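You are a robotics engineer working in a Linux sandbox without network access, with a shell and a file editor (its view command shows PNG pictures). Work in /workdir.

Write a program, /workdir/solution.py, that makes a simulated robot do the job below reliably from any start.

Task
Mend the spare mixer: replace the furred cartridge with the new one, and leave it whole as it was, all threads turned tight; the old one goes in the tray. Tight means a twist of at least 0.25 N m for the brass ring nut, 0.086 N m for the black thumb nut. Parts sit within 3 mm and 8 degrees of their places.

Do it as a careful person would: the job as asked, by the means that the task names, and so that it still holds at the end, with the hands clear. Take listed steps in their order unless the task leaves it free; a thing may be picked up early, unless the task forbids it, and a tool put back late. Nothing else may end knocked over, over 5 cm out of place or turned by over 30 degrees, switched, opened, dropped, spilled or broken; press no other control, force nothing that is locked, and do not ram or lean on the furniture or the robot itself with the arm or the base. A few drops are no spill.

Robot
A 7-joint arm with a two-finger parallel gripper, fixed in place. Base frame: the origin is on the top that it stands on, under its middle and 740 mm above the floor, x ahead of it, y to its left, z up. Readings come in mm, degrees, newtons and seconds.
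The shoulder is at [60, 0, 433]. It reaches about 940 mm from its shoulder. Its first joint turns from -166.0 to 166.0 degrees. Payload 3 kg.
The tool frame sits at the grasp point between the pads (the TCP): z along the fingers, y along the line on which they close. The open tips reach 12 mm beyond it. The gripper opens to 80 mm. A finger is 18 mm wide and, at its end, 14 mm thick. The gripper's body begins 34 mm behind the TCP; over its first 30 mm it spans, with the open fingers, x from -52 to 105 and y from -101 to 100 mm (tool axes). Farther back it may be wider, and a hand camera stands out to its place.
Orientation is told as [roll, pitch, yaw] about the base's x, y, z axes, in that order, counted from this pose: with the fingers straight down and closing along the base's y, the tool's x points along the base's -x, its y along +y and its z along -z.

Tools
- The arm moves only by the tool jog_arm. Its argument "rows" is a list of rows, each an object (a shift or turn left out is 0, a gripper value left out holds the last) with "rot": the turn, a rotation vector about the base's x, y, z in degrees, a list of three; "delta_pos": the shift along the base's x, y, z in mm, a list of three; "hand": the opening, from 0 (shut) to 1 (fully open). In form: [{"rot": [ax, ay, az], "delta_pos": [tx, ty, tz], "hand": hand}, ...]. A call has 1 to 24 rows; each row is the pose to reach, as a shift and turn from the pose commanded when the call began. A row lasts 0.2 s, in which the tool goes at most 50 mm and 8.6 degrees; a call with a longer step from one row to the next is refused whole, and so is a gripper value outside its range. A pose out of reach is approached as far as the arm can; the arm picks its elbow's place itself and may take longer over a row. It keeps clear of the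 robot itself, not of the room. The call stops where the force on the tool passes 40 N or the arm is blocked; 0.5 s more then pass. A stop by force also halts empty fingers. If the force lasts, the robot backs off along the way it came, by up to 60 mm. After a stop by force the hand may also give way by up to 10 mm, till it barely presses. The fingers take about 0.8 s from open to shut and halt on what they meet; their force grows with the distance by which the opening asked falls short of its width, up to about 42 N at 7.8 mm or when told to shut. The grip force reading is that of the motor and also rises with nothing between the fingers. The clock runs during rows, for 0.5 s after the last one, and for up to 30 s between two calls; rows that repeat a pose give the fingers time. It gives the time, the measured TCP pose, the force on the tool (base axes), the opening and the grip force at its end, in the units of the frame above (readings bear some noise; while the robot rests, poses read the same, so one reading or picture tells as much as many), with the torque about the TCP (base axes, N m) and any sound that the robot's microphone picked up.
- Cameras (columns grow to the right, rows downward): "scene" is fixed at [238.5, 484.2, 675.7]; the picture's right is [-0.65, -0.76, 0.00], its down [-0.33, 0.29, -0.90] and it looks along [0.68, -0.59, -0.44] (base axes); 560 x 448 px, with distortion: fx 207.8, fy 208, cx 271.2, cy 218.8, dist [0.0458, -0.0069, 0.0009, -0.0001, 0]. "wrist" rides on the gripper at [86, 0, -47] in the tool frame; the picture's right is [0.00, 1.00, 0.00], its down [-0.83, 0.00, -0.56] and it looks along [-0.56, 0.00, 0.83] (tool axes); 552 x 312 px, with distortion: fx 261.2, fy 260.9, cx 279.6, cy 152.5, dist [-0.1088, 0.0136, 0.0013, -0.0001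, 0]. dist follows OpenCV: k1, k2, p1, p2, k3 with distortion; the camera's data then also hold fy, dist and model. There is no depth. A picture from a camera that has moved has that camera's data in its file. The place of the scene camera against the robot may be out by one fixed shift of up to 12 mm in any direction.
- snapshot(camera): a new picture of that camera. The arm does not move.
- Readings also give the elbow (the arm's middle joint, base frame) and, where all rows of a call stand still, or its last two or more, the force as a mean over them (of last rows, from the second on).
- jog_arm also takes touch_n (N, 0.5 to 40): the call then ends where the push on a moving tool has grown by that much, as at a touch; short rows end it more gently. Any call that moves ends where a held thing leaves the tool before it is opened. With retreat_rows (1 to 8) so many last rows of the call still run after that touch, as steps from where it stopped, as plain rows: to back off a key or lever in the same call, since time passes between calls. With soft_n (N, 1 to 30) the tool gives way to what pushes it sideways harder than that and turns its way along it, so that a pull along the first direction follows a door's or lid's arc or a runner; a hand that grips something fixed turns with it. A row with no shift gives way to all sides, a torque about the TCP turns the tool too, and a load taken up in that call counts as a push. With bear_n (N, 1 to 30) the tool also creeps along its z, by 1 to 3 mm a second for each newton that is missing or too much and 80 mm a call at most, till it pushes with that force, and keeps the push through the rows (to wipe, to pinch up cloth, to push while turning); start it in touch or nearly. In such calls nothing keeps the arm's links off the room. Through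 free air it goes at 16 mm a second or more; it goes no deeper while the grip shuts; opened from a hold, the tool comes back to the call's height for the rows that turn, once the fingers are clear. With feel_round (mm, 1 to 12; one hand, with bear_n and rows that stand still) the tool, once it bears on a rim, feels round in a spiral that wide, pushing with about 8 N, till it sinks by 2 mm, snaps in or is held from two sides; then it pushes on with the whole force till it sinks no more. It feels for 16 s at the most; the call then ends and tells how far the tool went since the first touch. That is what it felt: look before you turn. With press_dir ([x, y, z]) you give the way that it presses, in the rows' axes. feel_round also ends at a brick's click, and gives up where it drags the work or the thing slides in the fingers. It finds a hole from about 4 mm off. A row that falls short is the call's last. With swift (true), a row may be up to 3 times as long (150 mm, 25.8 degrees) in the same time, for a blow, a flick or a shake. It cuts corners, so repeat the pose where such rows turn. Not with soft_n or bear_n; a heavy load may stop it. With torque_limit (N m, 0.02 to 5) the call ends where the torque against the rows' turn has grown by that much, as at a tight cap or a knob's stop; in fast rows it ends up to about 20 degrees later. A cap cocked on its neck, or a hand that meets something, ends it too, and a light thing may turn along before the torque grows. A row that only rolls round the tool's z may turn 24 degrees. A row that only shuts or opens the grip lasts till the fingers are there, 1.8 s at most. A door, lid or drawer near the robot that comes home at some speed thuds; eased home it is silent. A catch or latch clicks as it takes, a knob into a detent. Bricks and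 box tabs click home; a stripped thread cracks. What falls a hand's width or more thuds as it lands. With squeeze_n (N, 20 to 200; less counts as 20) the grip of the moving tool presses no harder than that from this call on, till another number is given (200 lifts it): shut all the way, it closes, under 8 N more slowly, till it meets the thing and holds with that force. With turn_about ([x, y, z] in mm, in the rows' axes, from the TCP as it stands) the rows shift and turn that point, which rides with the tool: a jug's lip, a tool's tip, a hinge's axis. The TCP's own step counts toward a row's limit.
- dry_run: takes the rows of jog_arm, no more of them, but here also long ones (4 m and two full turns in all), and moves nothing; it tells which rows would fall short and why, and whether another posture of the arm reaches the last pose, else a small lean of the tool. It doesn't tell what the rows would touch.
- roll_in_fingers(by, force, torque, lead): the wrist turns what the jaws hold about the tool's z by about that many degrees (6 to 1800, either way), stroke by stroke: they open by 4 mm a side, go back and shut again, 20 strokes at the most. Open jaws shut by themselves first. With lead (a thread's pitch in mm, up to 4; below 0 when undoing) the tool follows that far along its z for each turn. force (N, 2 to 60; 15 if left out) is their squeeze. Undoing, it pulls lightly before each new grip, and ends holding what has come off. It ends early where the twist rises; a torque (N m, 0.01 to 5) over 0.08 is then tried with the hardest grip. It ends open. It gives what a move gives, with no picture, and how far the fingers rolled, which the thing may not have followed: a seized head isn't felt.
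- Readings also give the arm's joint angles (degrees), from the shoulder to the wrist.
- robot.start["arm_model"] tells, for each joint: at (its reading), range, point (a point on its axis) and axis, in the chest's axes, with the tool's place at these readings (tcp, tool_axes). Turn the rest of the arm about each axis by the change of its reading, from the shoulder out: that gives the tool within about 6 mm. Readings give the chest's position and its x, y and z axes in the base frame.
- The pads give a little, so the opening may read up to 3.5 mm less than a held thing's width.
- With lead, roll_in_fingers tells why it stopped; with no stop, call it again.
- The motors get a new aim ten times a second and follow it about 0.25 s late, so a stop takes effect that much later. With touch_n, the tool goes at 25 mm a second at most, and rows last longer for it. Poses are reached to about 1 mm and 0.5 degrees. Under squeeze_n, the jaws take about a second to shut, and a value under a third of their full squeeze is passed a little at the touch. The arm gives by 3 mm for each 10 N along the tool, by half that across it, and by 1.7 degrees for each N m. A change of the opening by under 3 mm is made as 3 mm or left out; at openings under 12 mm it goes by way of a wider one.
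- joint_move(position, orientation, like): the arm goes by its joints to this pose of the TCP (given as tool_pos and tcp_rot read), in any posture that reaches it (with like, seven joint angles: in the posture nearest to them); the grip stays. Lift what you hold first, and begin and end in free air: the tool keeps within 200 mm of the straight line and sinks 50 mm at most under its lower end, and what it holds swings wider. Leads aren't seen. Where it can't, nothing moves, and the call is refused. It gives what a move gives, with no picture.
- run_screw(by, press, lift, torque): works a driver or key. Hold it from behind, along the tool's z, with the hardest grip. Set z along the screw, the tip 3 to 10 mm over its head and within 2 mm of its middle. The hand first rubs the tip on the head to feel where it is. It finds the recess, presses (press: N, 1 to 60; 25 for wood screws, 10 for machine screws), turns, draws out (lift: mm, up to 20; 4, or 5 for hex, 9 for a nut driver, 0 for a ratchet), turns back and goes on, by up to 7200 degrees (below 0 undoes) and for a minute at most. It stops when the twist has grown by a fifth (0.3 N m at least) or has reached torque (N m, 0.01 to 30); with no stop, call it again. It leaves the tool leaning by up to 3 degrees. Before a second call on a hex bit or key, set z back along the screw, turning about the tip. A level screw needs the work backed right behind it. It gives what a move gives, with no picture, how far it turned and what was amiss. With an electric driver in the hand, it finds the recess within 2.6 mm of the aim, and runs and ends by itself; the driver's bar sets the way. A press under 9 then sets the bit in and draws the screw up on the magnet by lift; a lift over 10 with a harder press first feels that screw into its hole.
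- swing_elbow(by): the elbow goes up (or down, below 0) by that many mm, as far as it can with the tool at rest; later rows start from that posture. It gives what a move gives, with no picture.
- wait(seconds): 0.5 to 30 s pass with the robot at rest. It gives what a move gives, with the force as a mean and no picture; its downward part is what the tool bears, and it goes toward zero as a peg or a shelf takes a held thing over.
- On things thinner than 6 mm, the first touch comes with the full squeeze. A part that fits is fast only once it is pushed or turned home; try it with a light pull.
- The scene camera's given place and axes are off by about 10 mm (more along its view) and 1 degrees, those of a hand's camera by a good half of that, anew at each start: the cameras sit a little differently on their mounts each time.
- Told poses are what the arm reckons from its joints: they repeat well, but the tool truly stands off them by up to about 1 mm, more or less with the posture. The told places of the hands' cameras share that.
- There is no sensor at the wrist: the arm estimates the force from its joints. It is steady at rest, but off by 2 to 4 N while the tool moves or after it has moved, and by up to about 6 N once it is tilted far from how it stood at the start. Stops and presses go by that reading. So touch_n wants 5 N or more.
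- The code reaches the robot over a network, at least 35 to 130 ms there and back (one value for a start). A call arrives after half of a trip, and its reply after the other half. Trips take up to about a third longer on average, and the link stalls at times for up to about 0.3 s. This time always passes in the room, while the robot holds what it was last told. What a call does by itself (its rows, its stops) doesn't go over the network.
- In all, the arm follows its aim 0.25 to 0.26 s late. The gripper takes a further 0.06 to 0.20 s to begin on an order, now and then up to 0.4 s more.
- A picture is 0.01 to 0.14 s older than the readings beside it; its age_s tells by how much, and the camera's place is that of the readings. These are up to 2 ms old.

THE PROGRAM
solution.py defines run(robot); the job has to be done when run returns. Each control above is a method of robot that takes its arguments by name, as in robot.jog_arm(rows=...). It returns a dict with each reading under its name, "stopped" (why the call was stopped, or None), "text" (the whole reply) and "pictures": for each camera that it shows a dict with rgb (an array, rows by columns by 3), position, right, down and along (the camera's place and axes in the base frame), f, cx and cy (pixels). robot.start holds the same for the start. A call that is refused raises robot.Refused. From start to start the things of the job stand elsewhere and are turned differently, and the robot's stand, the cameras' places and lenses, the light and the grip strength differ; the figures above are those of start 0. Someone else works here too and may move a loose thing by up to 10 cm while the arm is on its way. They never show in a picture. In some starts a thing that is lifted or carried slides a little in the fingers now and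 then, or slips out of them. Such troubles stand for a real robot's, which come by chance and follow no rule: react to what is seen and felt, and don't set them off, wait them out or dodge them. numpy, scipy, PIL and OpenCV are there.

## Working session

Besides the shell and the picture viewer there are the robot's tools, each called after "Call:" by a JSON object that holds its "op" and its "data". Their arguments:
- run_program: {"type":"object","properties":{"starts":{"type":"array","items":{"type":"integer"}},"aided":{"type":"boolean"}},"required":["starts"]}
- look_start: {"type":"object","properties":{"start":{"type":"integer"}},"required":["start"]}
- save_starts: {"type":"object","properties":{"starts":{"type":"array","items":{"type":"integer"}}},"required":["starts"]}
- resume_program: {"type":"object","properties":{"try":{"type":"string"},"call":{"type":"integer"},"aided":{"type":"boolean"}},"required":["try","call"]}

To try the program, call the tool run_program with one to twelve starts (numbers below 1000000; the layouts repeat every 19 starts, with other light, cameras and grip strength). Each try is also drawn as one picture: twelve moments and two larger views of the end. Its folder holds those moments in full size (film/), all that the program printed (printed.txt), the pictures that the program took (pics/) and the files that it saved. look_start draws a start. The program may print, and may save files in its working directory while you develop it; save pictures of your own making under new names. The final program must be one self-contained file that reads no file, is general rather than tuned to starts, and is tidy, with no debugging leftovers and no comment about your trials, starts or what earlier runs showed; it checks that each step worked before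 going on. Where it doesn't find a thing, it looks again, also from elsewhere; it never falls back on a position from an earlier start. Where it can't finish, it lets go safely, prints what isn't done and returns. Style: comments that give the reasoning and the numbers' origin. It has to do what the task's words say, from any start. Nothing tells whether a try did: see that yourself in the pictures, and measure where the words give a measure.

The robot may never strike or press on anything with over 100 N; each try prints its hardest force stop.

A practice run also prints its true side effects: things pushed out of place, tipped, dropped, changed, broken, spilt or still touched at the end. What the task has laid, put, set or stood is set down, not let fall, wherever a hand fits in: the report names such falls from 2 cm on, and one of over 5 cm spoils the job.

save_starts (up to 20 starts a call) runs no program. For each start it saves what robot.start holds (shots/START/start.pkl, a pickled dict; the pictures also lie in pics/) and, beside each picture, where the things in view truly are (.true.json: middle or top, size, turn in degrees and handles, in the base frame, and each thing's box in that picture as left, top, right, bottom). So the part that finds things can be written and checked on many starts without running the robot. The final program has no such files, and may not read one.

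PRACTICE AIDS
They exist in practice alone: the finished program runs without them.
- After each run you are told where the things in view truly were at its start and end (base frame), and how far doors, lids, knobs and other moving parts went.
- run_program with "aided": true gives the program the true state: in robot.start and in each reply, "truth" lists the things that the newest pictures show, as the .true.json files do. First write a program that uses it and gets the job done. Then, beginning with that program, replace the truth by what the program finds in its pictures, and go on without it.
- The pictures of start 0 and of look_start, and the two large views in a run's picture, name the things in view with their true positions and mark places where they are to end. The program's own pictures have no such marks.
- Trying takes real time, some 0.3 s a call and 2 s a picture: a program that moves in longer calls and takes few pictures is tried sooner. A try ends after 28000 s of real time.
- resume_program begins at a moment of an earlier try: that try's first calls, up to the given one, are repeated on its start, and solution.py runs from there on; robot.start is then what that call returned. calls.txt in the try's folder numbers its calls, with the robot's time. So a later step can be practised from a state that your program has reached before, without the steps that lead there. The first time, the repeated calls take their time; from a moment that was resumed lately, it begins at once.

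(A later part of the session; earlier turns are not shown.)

View /workdir/v/pm1.png

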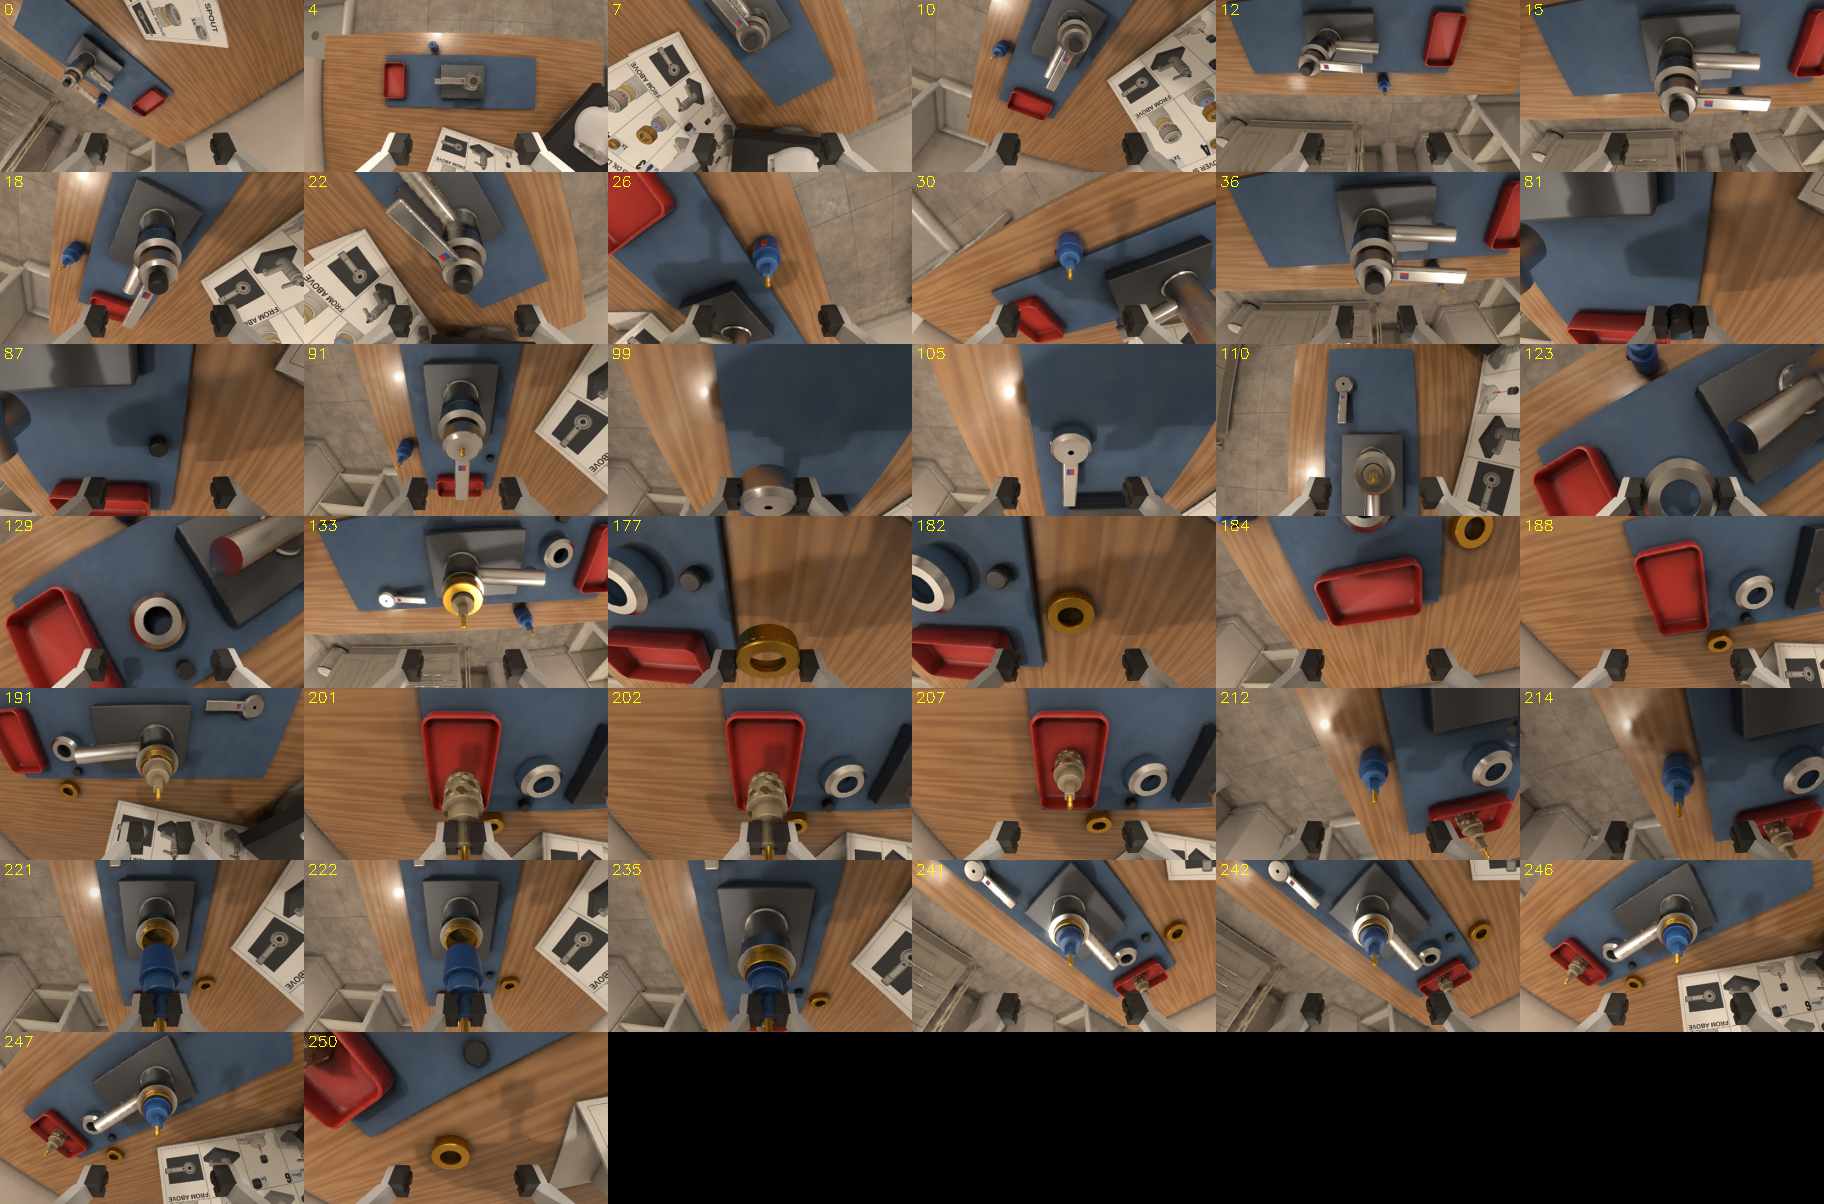

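View /workdir/v/pm.png

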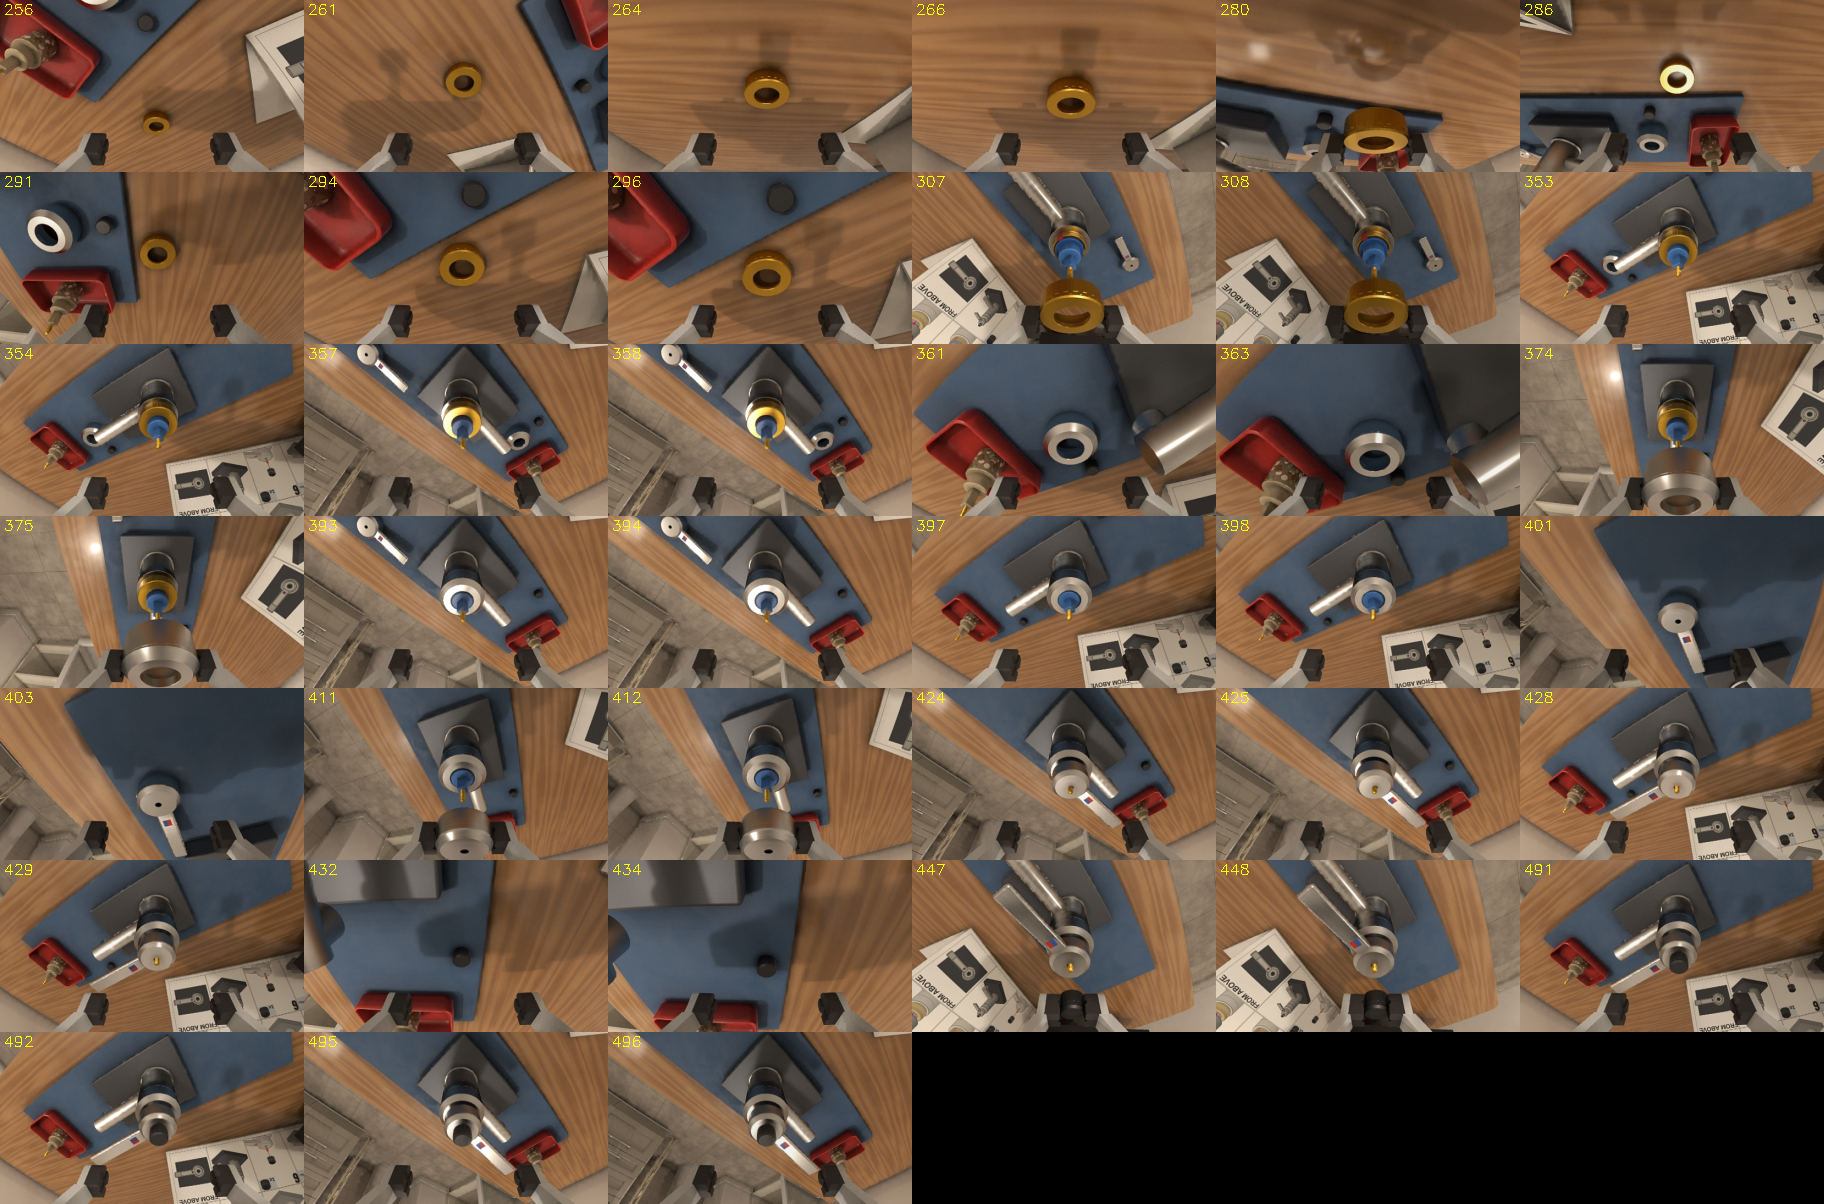

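```bash
cd /workdir && cat src/e_arm.py src/f_bench.py
```

```text
# -------------------------------------------------------------------- moving
# A pose of the hand is kept as an aim: [x, y, z, lean about x, lean about y, yaw]. The
# yaw isn't wrapped, since it tells how far the wrist is wound.

DOWN = np.diag([-1.0, 1, -1])       # the tool's axes with no lean and no yaw
WIDE = 80.0                         # the full opening
WRIST = 65.0                        # its radius, from pictures of the arm


def aim_at(point, yaw, lean=(0, 0)):
    return np.array([*point, *lean[:2], yaw], float)


def raised(aim, by):
    return aim + aim_at(Z * by, 0)


def backed(aim, by):
    """An aim so far behind this one, along the fingers."""
    return aim - aim_at(pose_of(aim).R[:, 2] * by, 0)


def pose_of(aim):
    return Pose(aim[:3], turn([aim[3], aim[4], 0]) @ turn(Z * aim[5]) @ DOWN)


def easy_yaw(point):
    """The hand's yaw over this point with the last joint in mid range (-209 to 119)."""
    return heading(point - SHOULDER) + 45


def easiest(yaw, point):
    """This yaw, give or take whole turns, with the wrist wound least."""
    return easy_yaw(point) + wrap(yaw - easy_yaw(point))


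def aim_of(pose, near_yaw):
    hinge = np.cross(-Z, pose.R[:, 2])
    lean = hinge * (180 - pose.tilt) / max(np.linalg.norm(hinge), 1e-9)
    yaw = heading((turn(-lean) @ pose.R @ DOWN)[:, 0])
    return aim_at(pose.p, near_yaw + wrap(yaw - near_yaw), lean)


def stops(start, aim, step):
    """Aims on the straight way to this one: step mm apart at most, and within what a row may turn."""
    way = aim - start
    only_rolls = np.abs(way[:5]).max() < 1e-6 and np.abs(aim[3:5]).max() < 1e-6
    rows = int(max(np.linalg.norm(way[:3]) / step, np.linalg.norm(way[3:]) / (22 if only_rolls else 7.5))) + 1
    return list(np.linspace(start, aim, rows + 1)[1:])


class Joints:
    """The arm's kinematics, from the model that the robot tells."""

    def __init__(self, start):
        model = start["arm_model"]
        chest = Pose(start["chest position"], np.transpose(start["chest axes"]))
        self.at, self.range = np.array(model["at"]), np.array(model["range"])
        self.points, self.axes = chest.out(model["point"]), np.array(model["axis"]) @ chest.R.T
        self.tool = chest @ Pose(model["tcp"], np.transpose(model["tool_axes"]))

    def forward(self, angles):
        """The tool's pose at these angles, and a point and the direction of each joint's axis."""
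        link, points, axes = Pose(), [], []
        for point, axis, change in zip(self.points, self.axes, angles - self.at):
            points.append(link.out(point))
            axes.append(link.R @ axis)
            link = link @ Pose(point, turn(axis * change)) @ Pose(-point)
        return link @ self.tool, points, axes

    def posture(self, aim):
        """The joint angles for an aim, with the elbow straight up; None out of reach."""
        goal, bearing = pose_of(aim), heading(aim[:3] - SHOULDER)
        angles = np.array([bearing, 15, 0, 130, 0, 55, bearing - aim[5]])
        moving = [0, 1, 3, 4, 5, 6]
        for _ in range(25):
            tool, points, axes = self.forward(angles)
            miss = np.r_[goal.p - tool.p, turn_vector(goal.R @ tool.R.T)]
            if np.abs(miss).max() < 0.2:
                inside = (angles > self.range[:, 0] + 8) & (angles < self.range[:, 1] - 8)
                # The arm is stretched with its elbow at 27 degrees.
                return angles.tolist() if inside.all() and angles[3] > 42 else None
            slopes = np.c_[np.radians(np.cross(axes, tool.p - points)), axes].T
            step = np.linalg.lstsq(slopes[:, moving], miss, rcond=1e-4)[0]
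            angles[moving] += step * min(1, 20 / np.abs(step).max())
        return None

    def wrist(self, angles):
        """The middles of balls of radius WRIST round the wrist and the forearm, which bulges out along joint 6."""
        _, points, axes = self.forward(angles)
        return points[5] + np.array([(0, 0), (0, 55), (-100, 70), (-200, 20)]) @ axes[4:6]

    def awkward(self, aim):
        """Whether the wrist is bent inward and aside at once here, so that it would flip over as the hand rises."""
        angles = self.posture(aim)
        outward, aside, _ = angles[5] * towards(angles[4])
        return outward < 0 and abs(aside) > 6


class Arm:
    """The robot's controls in terms of aims. It keeps the aim last given, since rows count from that."""

    def __init__(self, robot):
        self.robot = robot
        self.joints = Joints(robot.start)
        self.reply = robot.start
        self.aim = self.at
        self.holding, self.width = None, 0.0    # the part in the fingers, and the opening on it
        self.heard = ""
        self.barred = []                    # aims that have failed
        self.mount = self.grey = None       # of the hand camera, once they are known

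    @property
    def pose(self):
        attitude = Rotation.from_euler("xyz", self.reply["tcp_rot"], degrees=True).as_matrix()
        return Pose(self.reply["tool_pos"], attitude @ DOWN)

    @property
    def at(self):
        """The measured pose, as an aim."""
        return aim_of(self.pose, heading(self.pose.p - SHOULDER) - sum(self.reply["joint angles"][4::2]))

    @property
    def opening(self):
        return self.reply["opening"]

    @property
    def force(self):
        return np.array(self.reply["contact_force"])

    def look(self):
        picture = self.robot.snapshot(camera="wrist")["pictures"]["wrist"]
        return View(picture, self.pose, self.mount, self.opening, self.grey)

    def note(self, reply):
        """Keep a reply, and watch the fingers: slack or shut ones have lost what they held."""
        self.reply = reply
        self.heard += str(reply.get("heard", ""))
        part = self.holding
        if part and (reply["grip_force"] < 8 or self.opening < 2 or "left the tool" in reply["text"]):
            self.holding, self.aim = None, self.at
            raise Setback(f"the {part.name} has slipped out of the fingers")
        if part and abs(self.opening - self.width) > 4:
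            self.width, self.aim = self.opening, self.at
            raise Setback(f"the {part.name} has shifted in the fingers")

    def follow(self, aims, opening=None, **options):
        """Go through these aims, a row each. Tells whether the hand got to the end unstopped."""
        hand = {} if opening is None else {"hand": float(np.clip(opening / WIDE, 0, 1))}
        for done in range(0, len(aims), 24):
            start, batch = pose_of(self.aim), aims[done:done + 24]
            rows = [{"delta_pos": (goal.p - start.p).tolist(),
                     "rot": turn_vector(goal.R @ start.R.T).tolist(), **hand} for goal in map(pose_of, batch)]
            self.note(self.robot.jog_arm(rows=rows, **options))
            short = "out of reach" in self.reply["text"]
            self.aim = self.at if short or self.reply["stopped"] else np.array(batch[-1])
            if short:
                self.barred.append(aims[-1])
            if short or self.reply["stopped"]:
                return False
        return True

    def go(self, aim, step=40.0, rest=0, **options):
        """Go straight to an aim by so many mm a row, and stay there for rest rows."""
        return self.follow(stops(self.aim, aim, step) + rest * [aim], **options)

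    def settle(self, aim):
        """In free air, bring the reading onto the aim: friction leaves the arm up to 1 mm off."""
        for _ in range(3):
            miss = np.abs(aim - self.at)
            if miss[:2].max() < 0.25 and miss[2:].max() < 0.5:
                break
            self.aim = self.at
            self.go(aim, rest=1)
        self.aim = np.array(aim)

    def feel(self, aim, step, force=7):
        """Go toward an aim till the hand touches something; gives the way left.

        The joints' friction can feign a touch, but only a real one comes again at the same place.
        """
        left = np.inf
        while True:
            arrived = self.go(aim, step, touch_n=force)
            before, left = left, np.linalg.norm((aim - self.at)[:3])
            if arrived or not 3 < left < before - 1:
                return left

    def swing(self, aim):
        """Go to an aim by the joints, and so into the arm's usual posture, if that can be done."""
        posture, goal = self.joints.posture(aim), pose_of(aim)
        attitude = Rotation.from_matrix(goal.R @ DOWN).as_euler("xyz", degrees=True)
        with contextlib.suppress(self.robot.Refused):
            if posture:
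                self.note(self.robot.joint_move(position=goal.p.tolist(), orientation=attitude.tolist(), like=posture))
                self.aim = self.at if self.reply["stopped"] else aim

    def straighten(self, room):
        """Put the elbow back up. It creeps aside as the arm works, which uses up the wrist's range.

        The hand strays meanwhile, so it first rises till room(aim) allows for that.
        """
        angles, posture, aim = self.reply["joint angles"], self.joints.posture(self.aim), self.aim
        if abs(angles[2]) > 15 and posture:
            stray = np.linalg.norm(self.joints.forward(np.add(angles, posture) / 2)[0].p - aim[:3])
            while room(aim) < 1.3 * stray and aim[2] < 350:
                aim = raised(aim, 10)
            if aim is self.aim or self.go(aim):
                self.swing(aim)

    def unwind(self):
        """Get back into the usual posture. The hand swings wide in that, so it first rises well above the leaflet.

        There is no such way from a wrist that has flipped over, so its bend is meanwhile led round to the front.
        """
        goal = at_height(SHOULDER + 480 * towards(heading(self.aim[:3] - SHOULDER)), 350)
        for _ in range(6):
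            angles = np.array(self.reply["joint angles"])
            back = np.clip(angles[4], -25, 25)
            angles[4:] = angles[4] - back, max(angles[5], 20), angles[6] + back
            point = self.aim[:3] + np.clip(goal - self.aim[:3], -30, (30, 30, 60))
            self.go(aim_of(Pose(point, self.joints.forward(angles)[0].R), self.aim[5]), touch_n=15)
        self.swing(aim_at(goal, easy_yaw(goal)))

    def shut(self, part, width):
        """Shut the fingers on a part, and check that they read this width."""
        before = self.opening
        self.go(self.aim, rest=1, opening=0)
        self.width = self.opening
        if abs(self.width - width) > 4.5:
            self.open(before)
            raise Setback(f"the fingers missed the {part.name}")
        self.holding = part

    def open(self, opening):
        self.holding = None
        self.go(self.aim, opening=opening)


# ----------------------------------------------------------------- the bench

# Measured in pictures of the hand: its flat body, the box and the camera at its sides, the flange, the wrist.
PALM = Block((-22, -103, -105), (22, 103, -34))
HAND = [PALM, Block((-53, -25, -95), (-22, 25, -44)), Block((22, -28, -100), (110, 28, -36)),
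        Block((-46, -103, -145), (46, 103, -100)), Block((-60, -60, -290), (60, 60, -145))]
HAND_CORNERS = np.vstack([block.corners for block in HAND])
# The robot's own foot plate, which juts out over the table, and its first link.
STAND = [Block((-190, -110, 0), (160, 232, 100)), Round((100, 95), (500, 95), pose=Pose(SHOULDER * X))]


class Bench:
    """What stands where, and how much room that leaves the hand."""

    CELL, HALF = 10, 600        # of the map of the table

    def __init__(self, mixer, views):
        self.board = mixer      # the mixer's frame as it was found; the mixer itself stands loose
        self.where = {MIXER: mixer}
        self.where.update({part: self.seat(part) for part in (OLD, RING_NUT, COLLAR, LEVER, THUMB_NUT)})
        self.cells = mixer.out(level_grid((0, 0), self.HALF, self.CELL, 0))
        table = self.map_table(views)
        self.fixed, self.fixed_points = [(STAND, Pose())], hull_points(STAND)
        leaflet = self.find_leaflet(views)
        if leaflet:
            sheet = (leaflet @ LEAFLET.pose).out(np.mgrid[-210:211:14, 0:309:14, -40:1:40].reshape(3, -1).T)
            self.fixed, self.fixed_points = self.fixed + [([LEAFLET], leaflet)], np.vstack([self.fixed_points, sheet])
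            table &= ~Block((-210, 0, -1), (210, 300, 1), pose=leaflet).holds(self.cells)
        self.to_edge = self.CELL * ndimage.distance_transform_edt(table)

    def map_table(self, views):
        """The cells that show wood or board. The closing bridges glare and what stands on them."""
        top = np.any([view.shows(self.cells, view.paint("wood") + view.paint("blue")) for view in views], axis=0)
        pieces = ndimage.label(ndimage.binary_opening(top, iterations=2))[0]
        top = pieces == np.argmax(np.bincount(pieces.ravel())[1:]) + 1
        return ndimage.binary_fill_holes(ndimage.binary_closing(top, np.ones((3, 15))))

    def find_leaflet(self, views):
        """The leaflet's pose, or None: where its slanted sheet covers most paper and least table in the pictures."""
        sheet = LEAFLET.pose.out(np.mgrid[-200:201:20, 10:297:40, 0:1].T[0])
        space = self.cells + sheet[:, :1, None] * Z
        rays = np.array([view.camera.p - space for view in views])
        paints = [view.paint("paper") - 2 * (view.paint("wood") + view.paint("blue")) - 0.1 for view in views]
        votes = [view.sees(space, self.fixed) * view.sample(view.project(space), cv2.blur(paint, (9, 9)))[..., 0]
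                 for view, paint in zip(views, paints)] / np.maximum(np.linalg.norm(rays, axis=-1), 200) ** 3
        guesses = []
        for yaw in range(0, 360, 3):
            facing = np.maximum(0, rays @ (turn(Z * (self.board.yaw + yaw)) @ LEAFLET.pose.R[:, 2]))
            steps = np.round(upright((0, 0, 0), yaw).out(sheet) / self.CELL).astype(int)
            match = sum(np.roll(level, (-y, -x), (0, 1))
                        for level, row in zip(np.sum(votes * facing, 0), steps) for x, y, _ in row)
            guesses.append((match.max(), upright(self.cells.reshape(-1, 3)[match.argmax()], self.board.yaw + yaw)))
        # Its print has edges too, on which a single fit may stick.
        starts = [max(guesses, key=first)[1] @ Pose((x, y, 0)) for x in range(-50, 51, 25) for y in (-15, 0, 15)]
        pose, score = max((fit_pose(views, [LEAFLET], start, (12, 8, 5, 3), (10, 10, 0.001), FLAT[1], self.things())
                           for start in starts), key=second)
        trace("leaflet", score, pose.p, pose.yaw)
        return pose if score > 0.4 else None

    @property
    def mixer(self):
        return self.where[MIXER]

    def seat(self, part):
        return self.mixer @ Pose(Z * part.seat)

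    def note(self, part, pose):
        """Keep a thing's pose. The parts on the mixer go along with it."""
        if part is MIXER:
            shift = pose @ self.mixer.inverse()
            self.where.update({rider: shift @ self.where[rider] for rider in filter(self.on_mixer, self.where)})
        self.where[part] = pose

    def on_mixer(self, part):
        """Whether a part is in its seat or somewhere along the stud above it."""
        pose = self.where[part]
        return apart(pose.p, self.mixer.p) < 15 and OLD.seat - 5 < pose.p[2] < entry(part) + 2

    def cell_of(self, points):
        cells = np.round((np.clip(self.board.into(points), -self.HALF, self.HALF) + self.HALF) / self.CELL).astype(int)
        return cells[..., 1], cells[..., 0]

    def inland(self, points):
        """How far these points are from the edge of the free table top."""
        return self.to_edge[self.cell_of(points)]

    def levels(self, points, but=None):
        """The height of what lies under these points; nan beyond the table."""
        levels = np.where(self.inland(points) > 0, 0.0, np.nan)
        tops = [(BOARD, self.board, BOARD_TOP)]
        tops += [(part.shape[0], self.where[part], top) for part, top in ((MIXER, BODY[0].high[2]), (TRAY, TRAY_FLOOR))
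                 if part in self.where and part is not but]
        for block, pose, top in tops:
            local = pose.into(points)
            levels[np.all(((local > block.low) & (local < block.high))[:, :2], 1)] = pose.p[2] + top
        return levels

    def level(self, point, but=None):
        return self.levels(np.array([point]), but)[0]

    def ground(self, view, but):
        """The height of the bare ground that each pixel should show; -1 on known things and beyond the table."""
        pixels = np.indices(view.size).T.reshape(-1, 2)
        ground = np.full(len(pixels), -1.0)
        things = self.things(but) + [([BOARD], self.board)]
        for level in np.unique(np.nan_to_num(self.levels(self.cells.reshape(-1, 3), but))):
            points = view.on_level(pixels, level)
            there = self.levels(points, but) == level
            there[there] = view.sees(points[there], things)
            ground[there] = level
        return ground.reshape(view.size[::-1])

    def over_ground(self, points):
        return np.min(points[:, 2] - np.nan_to_num(self.levels(points)))

    def under_hand(self, aim):
        return self.over_ground(pose_of(aim).out(HAND_CORNERS))

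    def under_fingers(self, aim, opening):
        tips = [(x, side * (opening / 2 + y), z)
                for x, y, z, side in itertools.product((-9, -3, 3, 9), (0, 9, 18), (4, 12), (-1, 1))]
        return self.over_ground(pose_of(aim).out(tips))

    def things(self, but=None):
        """The (solids, pose) that may hide a part or be taken for it. A coloured part may lie on a small grey one."""
        return self.fixed + [(part.solids, pose) for part, pose in self.where.items() if part is not but
                             and (but in GREY or part not in GREY or self.on_mixer(part))]

    def obstacles(self, but=None):
        return np.vstack([self.fixed_points] + [pose.out(part.points) for part, pose in self.where.items()
                                                if part is not but])

    def hazards(self):
        """The obstacles, and the room over the mixer's neck, where a lost part may have stuck."""
        return np.vstack([self.obstacles(), *(self.mixer.out(circle(27) + z * Z) for z in range(125, 206, 10))])

    def way_out(self, part):
        """The heading that leads a part straight away from what is nearest to it."""
        rays = self.where[part].out(part.middle) - self.obstacles(part)
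        return heading(np.exp(-np.linalg.norm(rays, axis=1) / 10) @ rays)

    def blocks(self, part, shift):
        """Whether a part would run into something as it slides by this shift, deeper than it may seem to be now."""
        points = self.where[part].out(part.middle + 0.85 * (part.points - part.middle))
        points = points + np.linspace(0 * shift, shift, 8)[:, None]
        things = [(other.solids, pose) for other, pose in self.where.items() if other is not part]
        sunk = sum(solid.holds(pose.into(points)).sum(1)
                   for solids, pose in self.fixed + things + [([BOARD], self.board)] for solid in solids)
        return sunk.max() > 1.3 * sunk[0]

    def props_up(self, part, pose):
        """Whether a ledge or another thing is near enough for a part at this pose to lean on it."""
        points = pose.out(part.points)
        return np.ptp(self.levels(points, part)) != 0 or cdist(points, self.obstacles(part)).min() < 10

    def carrying_way(self, part, start, goal):
        """Corners of the way on which a fall does least harm: over bare table, and far from its edge."""
        tops, obstacles = np.zeros(self.to_edge.shape), self.obstacles(part)
        np.maximum.at(tops, self.cell_of(obstacles), obstacles[:, 2])
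        tops = ndimage.gaussian_filter(ndimage.maximum_filter(tops, 2 * round(part.radius / self.CELL) + 3), 1)
        harm = 1 + tops / 6 + np.maximum(0, 180 - self.to_edge) / 25
        # Nearer to the shoulder than this, the arm folds up.
        harm += np.maximum(0, 370 - np.linalg.norm((self.cells - SHOULDER)[..., :2], axis=-1)) / 10
        corners = np.vstack([at_height(start, 0), at_height(goal, 0), self.cells[40:84:4, 32:96:4].reshape(-1, 3)])
        legs = np.linspace(corners[:, None], corners, 40)
        costs = harm[self.cell_of(legs)].mean(0) * np.linalg.norm(legs[-1] - legs[0], axis=-1) + 20
        onward, way = dijkstra(costs, indices=1, return_predecessors=True)[1], [0]
        while way[-1] != 1:
            way.append(onward[way[-1]])
        return corners[way]

    @staticmethod
    def gap(aim, obstacles, opening, load=()):
        """The least gap between the obstacles and the hand with its fingers and the blocks of its load."""
        tool = pose_of(aim)
        near = tool.into(obstacles[np.sum((obstacles - tool.out(-100 * Z)) ** 2, 1) < 230 ** 2])
        return min(block.distance(near) for block in (*HAND, *finger_solids(opening), *load))

    def room(self, aim, *others):
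        """That gap, or the one under the hand's body if it is less."""
        return min(self.under_hand(aim), self.gap(aim, *others))
```

```bash
cd /workdir && sed -n 1,330p src/g_hand.py
```

```text
# ------------------------------------------------------------------ handling

GAP = 20.0              # kept to anything else on the way; a part may slide 10 mm down in the fingers
PLAY = 16.0             # by which the fingers open wider than a part
CLEAR = 215.0           # a height of the TCP at which the empty hand passes over the mixer
NUDGES = 70, 45, 24     # lengths of a push; the longest takes a part from the middle of the plinth over its side
SURE = 0.42             # of a likeness: a thing in view gives 0.55 or more, a wrong fit about 0.3
TRIES = 6


def by_its_ends(held):
    """Whether a held part's axis runs from finger to finger, so that no swing of the hand can right it."""
    return abs(held.R[1, 2]) > 0.8


class Handler:
    """Finds loose things, takes them up and puts them down."""

    def __init__(self, robot):
        self.robot = robot
        self.arm = Arm(robot)
        self.bench = None
        self.camera = None      # a view of the hand camera, for working out what others would show
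        self.held = None        # the held part's pose in the tool frame
        self.taken_at = None    # the aim at which it was gripped
        self.missed = None      # the thing that wasn't where it should be

    # ---- looking

    def look_down(self, point, yaw, height=450):
        """A picture from high over a point. Leaning by 34 degrees points the camera straight down."""
        arm, outward = self.arm, towards(heading(point - SHOULDER))
        point = SHOULDER + np.clip(apart(point, SHOULDER), 350, 650) * outward
        aim = aim_at(at_height(point, height) + 45 * towards(yaw), easiest(yaw, point), 34 * towards(yaw + 90))
        arm.go(raised(arm.aim, max(0, min(330, height) - arm.aim[2])))
        arm.go(aim, rest=1, opening=WIDE)
        return arm.look()

    def look_round(self, points, turns):
        """Pictures from these points with the wrist at these angles from its middle."""
        views = []
        for point, angle in zip(points, turns):
            self.arm.go(aim_at(point, easy_yaw(point) + angle), rest=1)
            self.arm.straighten(lambda aim: aim[2] - CLEAR + GAP)
            views.append(self.arm.look())
        return views

    def survey(self):
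        """Find the mixer, the true place of the hand camera, the table's extent and what stands on it."""
        arm, pictures = self.arm, self.robot.start["pictures"]
        wide = [View(pictures["scene"]), View(pictures["wrist"], arm.pose, opening=arm.opening)]
        for bearing in heading(arm.pose.p - SHOULDER) + np.array([0, -40, 40, 0]):
            board = find_board(wide)
            if board:
                across = min((board.yaw - 90, board.yaw + 90), key=lambda yaw: abs(wrap(yaw - easy_yaw(board.p))))
                views = [self.look_down(board.p, across)]
                wide += views
                board = find_board(views)
            if board:
                arm.grey = views[0].grey = board_grey(views[0], board)
                views += self.look_round(board.out([(x, 0, 300) for x in (-70, 0, 70)]), (120, 0, -120))
                mixer, score = find_mixer(views, board)
                if score > 0.55:
                    views += self.look_round([mixer.out(Z * CLEAR)] * 3, (-120, 0, 120))
                    mixer, _ = calibrate(views, mixer, [BOARD] + WHOLE, (5, 3, 2, 2))
                    arm.mount, self.camera, self.bench = views[0].mount, views[0], Bench(mixer, views)
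                    trace("survey", mixer.p, mixer.yaw, score, arm.mount.p)
                    for part in (TRAY, NEW):
                        self.bench.note(part, (self.sight(part, views[0]) or [self.locate(part)])[0])
                    return
            wide.append(self.look_down(SHOULDER + 480 * towards(bearing), bearing + 90))
        raise Trouble("the mixer is nowhere to be seen")

    def sight(self, part, view):
        """The part's likeliest poses in one picture, if there are any."""
        found = search(view, part, self.bench.ground(view, part), self.bench.things(part))
        trace("sight", part.name, [(f[0], f[1].p, f[1].tilt) for f in found[:3]])
        return [pose for like, pose in found[:3] if like > SURE]

    def look_at(self, part, point, sides):
        """A near picture of a point of a part, from a side that isn't yet in sides; None if there is no such."""
        bench, view = self.bench, copy.copy(self.camera)
        obstacles, others = bench.hazards(), bench.things(part)
        options = []
        for angle, height, back, aside in itertools.product(range(-135, 136, 45), (110, 150, 200, 260),
                                                            (10, 60, 120, 200, -40), (0, -70, 70, -140, 140)):
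            yaw = easy_yaw(point) + angle
            aim = aim_at(upright(point, yaw).out([-back, aside, height]), yaw)
            ray = pose_of(aim).out(view.mount.p) - point
            if all(abs(wrap(heading(ray) - side)) > 55 for side in sides):
                options.append((height + abs(back - 10) + abs(aside) + abs(yaw - self.arm.aim[5]) / 10, aim))
        best, choice = np.inf, None
        for cost, aim in itertools.takewhile(lambda option: option[0] < best, sorted(options, key=first)):
            view.tool = pose_of(aim)
            if view.sees(point + circle(part.span)).all():
                cost += 600 * np.mean(~view.sees(point + circle(part.radius), others))
                if cost < best and bench.room(aim, obstacles, WIDE) > GAP and self.reaches(aim):
                    best, choice = cost, aim
        if choice is None:
            return None
        sides.append(heading(pose_of(choice).out(view.mount.p) - point))
        self.travel(choice, WIDE)
        return self.arm.look()

    def examine(self, part, point):
        """The pose of a part near this point on which near pictures from two sides agree, or None."""
        views, guesses, sides = [], [], []
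        others = self.bench.things(part)

        def likes(pose):
            return np.array([likeness(view, part, fit_pose([view], part.shape, pose, (2, 2), others=others)[0], others)
                             for view in views])

        while len(sides) < (4 if views else 2):
            view = self.look_at(part, point, sides)
            if not view:
                return None
            guesses += [guess for guess in self.sight(part, view) if apart(guess.p, point) < 200]
            if not guesses:
                continue
            views.append(view)
            pose = max((fit_pose(views, part.shape, guess, (10, 7, 5, 3, 2, 2), (5, 5, 5), (3, 3, 6), others)[0]
                        for guess in guesses), key=lambda fit: likes(fit).sum())
            if len(views) > 1:
                pose = best_attitude(views, part, pose, others)
                pose = turn_to_handle(views, pose, others) if part is LEVER else pose
            point, pose = pose.out(part.middle), self.grounded(part, pose, views)
            sure = np.sum(likes(pose) > SURE) >= 2
            trace("examine", part.name, likes(pose), pose.p, pose.tilt, pose.yaw)
            if LUG in part.solids and pose.tilt < 45:
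                pose = turn_to_lug(views, pose)
            if part is THUMB_NUT:
                pose = turn_to_hole(views, pose, others) or (pose if len(sides) == 4 else None)
            if sure and pose:
                return pose
        return None

    def grounded(self, part, pose, views):
        """The nearest pose that rests squarely on the ground, unless the pictures speak against it."""
        others, middle, hinge = self.bench.things(part), pose.out(part.middle), np.cross(pose.R[:, 2], Z)
        square = turn(hinge * ((pose.tilt + 45) % 90 - 45) / max(np.linalg.norm(hinge), 1e-9)) @ pose.R
        rest = part.resting(square, at_height(middle, np.nan_to_num(self.bench.level(middle, part))))
        rest, score = fit_pose(views, part.shape, rest, (4, 2, 2), *FLAT, others)
        _, free = fit_pose(views, part.shape, pose, (2,), *FLAT, others)
        needed = max(0.5, free - 0.2) if part is LEVER or self.bench.props_up(part, pose) else SURE
        trace("ground", score, free, needed, pose.tilt)
        return rest if score > min(free, needed) and not sunk_in(part, rest, others) else pose

    def locate(self, part):
        """Find a thing: first near its last known place, then from over the whole bench."""
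        bench = self.bench
        last = bench.where[part].out(part.middle) if part in bench.where else bench.board.p
        last = at_height(last, np.nan_to_num(bench.level(last, part)) + 15)
        # The hand can't go low while it isn't known where the mixer is.
        pose = None if part is MIXER else self.examine(part, last)
        corners = bench.board.out([(-110, -110, 0), (190, -110, 0), (190, 110, 0), (-110, 110, 0)])
        for spot, height in ((last, 300), *((corner, 320) for corner in corners), (bench.board.p, 450)):
            if pose:
                break
            with contextlib.suppress(Setback):
                guesses = self.sight(part, self.look_down(spot, easy_yaw(spot), height))
                while guesses and not pose:
                    bench.note(part, guesses[0])
                    pose = self.examine(part, guesses[0].out(part.middle))
                    guesses = [guess for guess in guesses if apart(guess.p, guesses[0].p) > 50]
        if not pose:
            raise Trouble(f"the {part.name} is nowhere to be seen")
        bench.note(part, pose)
        return pose

    def confirm(self, part):
        """Check in a picture from here that a thing is where it should be. Gives its exact pose."""
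        arm, bench, view = self.arm, self.bench, self.arm.look()
        others = bench.things(part) + ([(arm.holding.solids, arm.pose @ self.held)] if arm.holding else [])
        pose = bench.where[part]
        if np.abs(arm.aim[3:5]).max() < 5 and pose.tilt < 5:
            pose, score = fit_pose([view], part.shape, pose, (6, 4, 2, 2), *FLAT, others)
        else:   # a flat view or an unsure height leave it open how far off the thing is
            pose, score = fit_pose([view], part.shape, pose, (6, 4, 2, 2), (3, 3, 0.1), (1, 1, 1), others,
                                   axes=view.camera.R)
            pose = Pose(at_height(pose.p, bench.where[part].p[2]), bench.where[part].R)
        trace("confirm", part.name, score, painted(view, part, pose), pose.p - bench.where[part].p, wrap(pose.yaw - bench.where[part].yaw))
        if score < SURE:
            self.missed = part
            raise Setback(f"the {part.name} isn't where it was")
        return pose

    def check_hold(self):
        """See how the part sits in the fingers. Tells whether it has at most slid straight down.

        From this close the picture is about 1 mm off, and more along its line of sight, so
        small changes and those that don't make for a clearly better fit are not believed.
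        """
        part, view = self.arm.holding, self.arm.look()
        pose, axes = view.tool @ self.held, view.tool.R
        if view.sees(pose.out(part.bulk)).mean() < 0.3:     # held crosswise, it is behind the fingers
            return True
        slid, score = max((fit_pose([view], part.shape, Pose(-Z * slide) @ pose, (6, 4, 2, 2), (0.02, 0.02, 2),
                                    (0.02, 0.02, 0.5)) for slide in range(-9, 28, 3)), key=second)
        swings = range(-12, 13, 12) if score > 0.6 else range(-84, 85, 12)
        fits = (fit_pose([view], part.shape, view.tool @ Pose(Z * slide, turn(Y * swing)) @ self.held,
                         (8, 5, 3, 2), (3, 0.3, 3), (0.5, 5, 0.5), axes=axes)
                for slide in (0, 5, 10) for swing in swings)
        free, best = max(fits, key=lambda fit: fit[1] - PALM.holds(view.tool.into(fit[0].out(part.points))).any())
        shift = free.out(part.middle) - pose.out(part.middle)
        askew = best > score + 0.12 and (np.hypot(*shift[:2]) > 2.5 or (pose.inverse() @ free).tilt > 5)
        trace("hold", part.name, score, slid.p[2] - pose.p[2], "free", best, axes.T @ shift, (pose.inverse() @ free).tilt, askew)
        if max(score, best) < SURE:
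            return False
        if askew or abs(slid.p[2] - pose.p[2]) > 1.8:
            self.held = view.tool.inverse() @ (free if askew else slid)
        return not askew

    # ---- getting about

    def load(self):
        """Boxes round the held part's solids, in the tool frame."""
        part = self.arm.holding
        corners = [solid.edges(1e3 * X, 5)[0] for solid in part.solids] if part else []
        return [Block(points.min(0), points.max(0), pose=self.held) for points in corners]

    @staticmethod
    def hang(aim, load):
        """How far the fingertips or their load reach below the TCP."""
        return max([12] + [-np.min(block.corners @ pose_of(aim).R[2]) for block in load])

    def wrist_room(self, aim):
        """The least gap round the wrist and the forearm at an aim; nan out of reach."""
        if not (posture := self.arm.joints.posture(aim)):
            return np.nan
        balls = self.arm.joints.wrist(posture)
        return min(cdist(balls, self.bench.obstacles()).min(), balls[:, 2].min() - BOARD_TOP - GAP) - WRIST

    def reaches(self, aim):
        """Whether the arm gets there with its wrist well clear."""
        return (not any(apart(aim, bar) < 40 and abs(aim[5] - bar[5]) < 45 for bar in self.arm.barred)
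                and all(self.wrist_room(stop) > GAP for stop in (aim, backed(aim, 55))))

    def route(self, aim, opening):
        """Aims from over the hand to over this one. A load is kept as low as it can be, so that it can't fall far."""
        arm, load = self.arm, self.load()
        obstacles = self.bench.obstacles(arm.holding) if load else self.bench.hazards()
        points = self.bench.carrying_way(arm.holding, arm.aim, aim) if load else np.array([arm.aim, aim])
        done = np.cumsum([0] + [apart(a, b) + 1e-6 for a, b in zip(points, points[1:])])
        # The hand turns on the middle of the way. Turning far while it leans would wind the wrist to its stops.
        stages, hands = done[-1] * np.array([0, 0.3, 0.7, 1]), np.array([arm.aim, arm.aim, aim, aim])
        hands[1:3, 3:5] *= abs(aim[5] - arm.aim[5]) <= 45
        marks = np.union1d(done, stages)
        corners = np.column_stack([np.interp(marks, done, values) for values in points.T[:2]]
                                  + [np.interp(marks, stages, values) for values in hands.T[2:]])
        way = [arm.aim]
        for a, b in zip(corners, corners[1:]):
            steps = max(apart(a, b) / (20 if load else 35), np.linalg.norm((a - b)[3:]) / 7.4)
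            way += list(np.linspace(a, b, int(np.ceil(steps)) + 1)[1:])
        way = np.array(way)
        for stop in way:
            floor = max((min if load else max)(arm.aim[2], aim[2]), BOARD_TOP + GAP + self.hang(stop, load))
            stop[2] = max(floor, 400)
            while stop[2] > floor and (room := self.bench.room(stop, obstacles, opening, load)) > GAP:
                stop[2] = max(floor, stop[2] - np.clip(room - GAP, 5, 50))
            while self.wrist_room(stop) < GAP:
                stop[2] += 10
        way[:, 2] = np.minimum(np.maximum.accumulate(way[:, 2]), np.maximum.accumulate(way[::-1, 2])[::-1])
        return list(way)

    def room_here(self, aim):
        """The least gap round the hand and its load as they are, if they were at this aim."""
        arm, load = self.arm, self.load()
        return min(aim[2] - self.hang(aim, load) - BOARD_TOP,
                   self.bench.room(aim, self.bench.obstacles(arm.holding), arm.opening, load))

    def travel(self, aim, opening=None):
        arm = self.arm
        for _ in range(2):
            way = [arm.aim] + self.route(aim, max(arm.opening, opening or 0))
            if arm.follow([stop for a, b in zip(way, way[1:]) for stop in stops(a, b, 36)], opening):
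                arm.straighten(self.room_here)
                if abs(arm.aim[2] - aim[2]) < 0.1 or arm.go(aim):
                    return
            blocked = arm.reply["stopped"]
            arm.unwind()
            if blocked:
                break
        arm.barred.append(aim)
        raise Setback("the hand was stopped on its way")

    # ---- taking up and putting down

    def yaw_to_fit(self, held):
        """The hand's yaw over the mixer that turns a part held like this the mixer's way."""
        mixer = self.bench.mixer
        return easiest(mixer.yaw - (Pose(R=DOWN) @ held).yaw, mixer.p)

    def overwound(self, held):
        """Whether that yaw is too near the wrist's stops."""
        return abs(self.yaw_to_fit(held) - easy_yaw(self.bench.mixer.p)) > 150

    def ready(self, part, aim):
        """Whether a part that is taken at this aim can go onto the mixer without a new grip."""
        pose = self.bench.where[part]
        return (pose.tilt < 3 and not aim[3:5].any() and not self.overwound(pose_of(aim).inverse() @ pose)
                and np.linalg.norm(aim[:3] - pose.out(Z * part.grip)) < 2)

    def grasp_options(self, part, point, yaws, width):
        """(cost, aim) for the ways to get one grip. The hand may swing about the line on which it closes."""
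        bench, pose = self.bench, self.bench.where[part]
        obstacles, own = bench.obstacles(part), pose.out(part.points)
        # However it swings, the tips go no deeper than with a straight hand, and not to the ground.
        floor = max(own[:, 2].min() + 1.5, (point[2] - 12) * (pose.tilt < 45))
        fingers = [Block(*np.sort([(-9, side * (width / 2 + 3), -30), (9, side * (width / 2 + 20), 12)], axis=0))
                   for side in (-1, 1)]
        for yaw, swing in itertools.product(yaws, range(-45, 64, 3)):
            aim = aim_at(point, easiest(yaw, point), swing * towards(yaw + 90))
            aim = raised(aim, max(0, floor - pose_of(aim).out([(-9, 0, 12), (9, 0, 12)])[:, 2].min()))
            ledge = max(0, 1 - bench.under_fingers(aim, width + PLAY))      # like the board's edge
            aim = raised(aim, ledge)
            if ledge > 11 or bench.under_hand(aim) < 2.5:
                continue
            tool, gap = pose_of(aim), bench.gap(aim, obstacles, width + PLAY)
            if gap > 2 and all(block.distance(tool.into(own)) > 0 for block in (*fingers, PALM)):
                tilt, _ = self.righting(part, tool.inverse() @ pose)
                wound = abs(aim[5] - easy_yaw(point) + 20)
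                yield (2 * tilt + 0.3 * abs(swing) + 0.02 * wound - 25 * self.ready(part, aim)
                       + 5 * ledge - 2 * min(gap, 12), aim)

    def gets_to(self, aim, opening, obstacles):
        """Whether the hand can come down to an aim, wide open till it is near."""
        way = ((aim, opening), (backed(aim, 25), opening), (backed(aim, 55), WIDE), (raised(backed(aim, 55), 40), WIDE))
```

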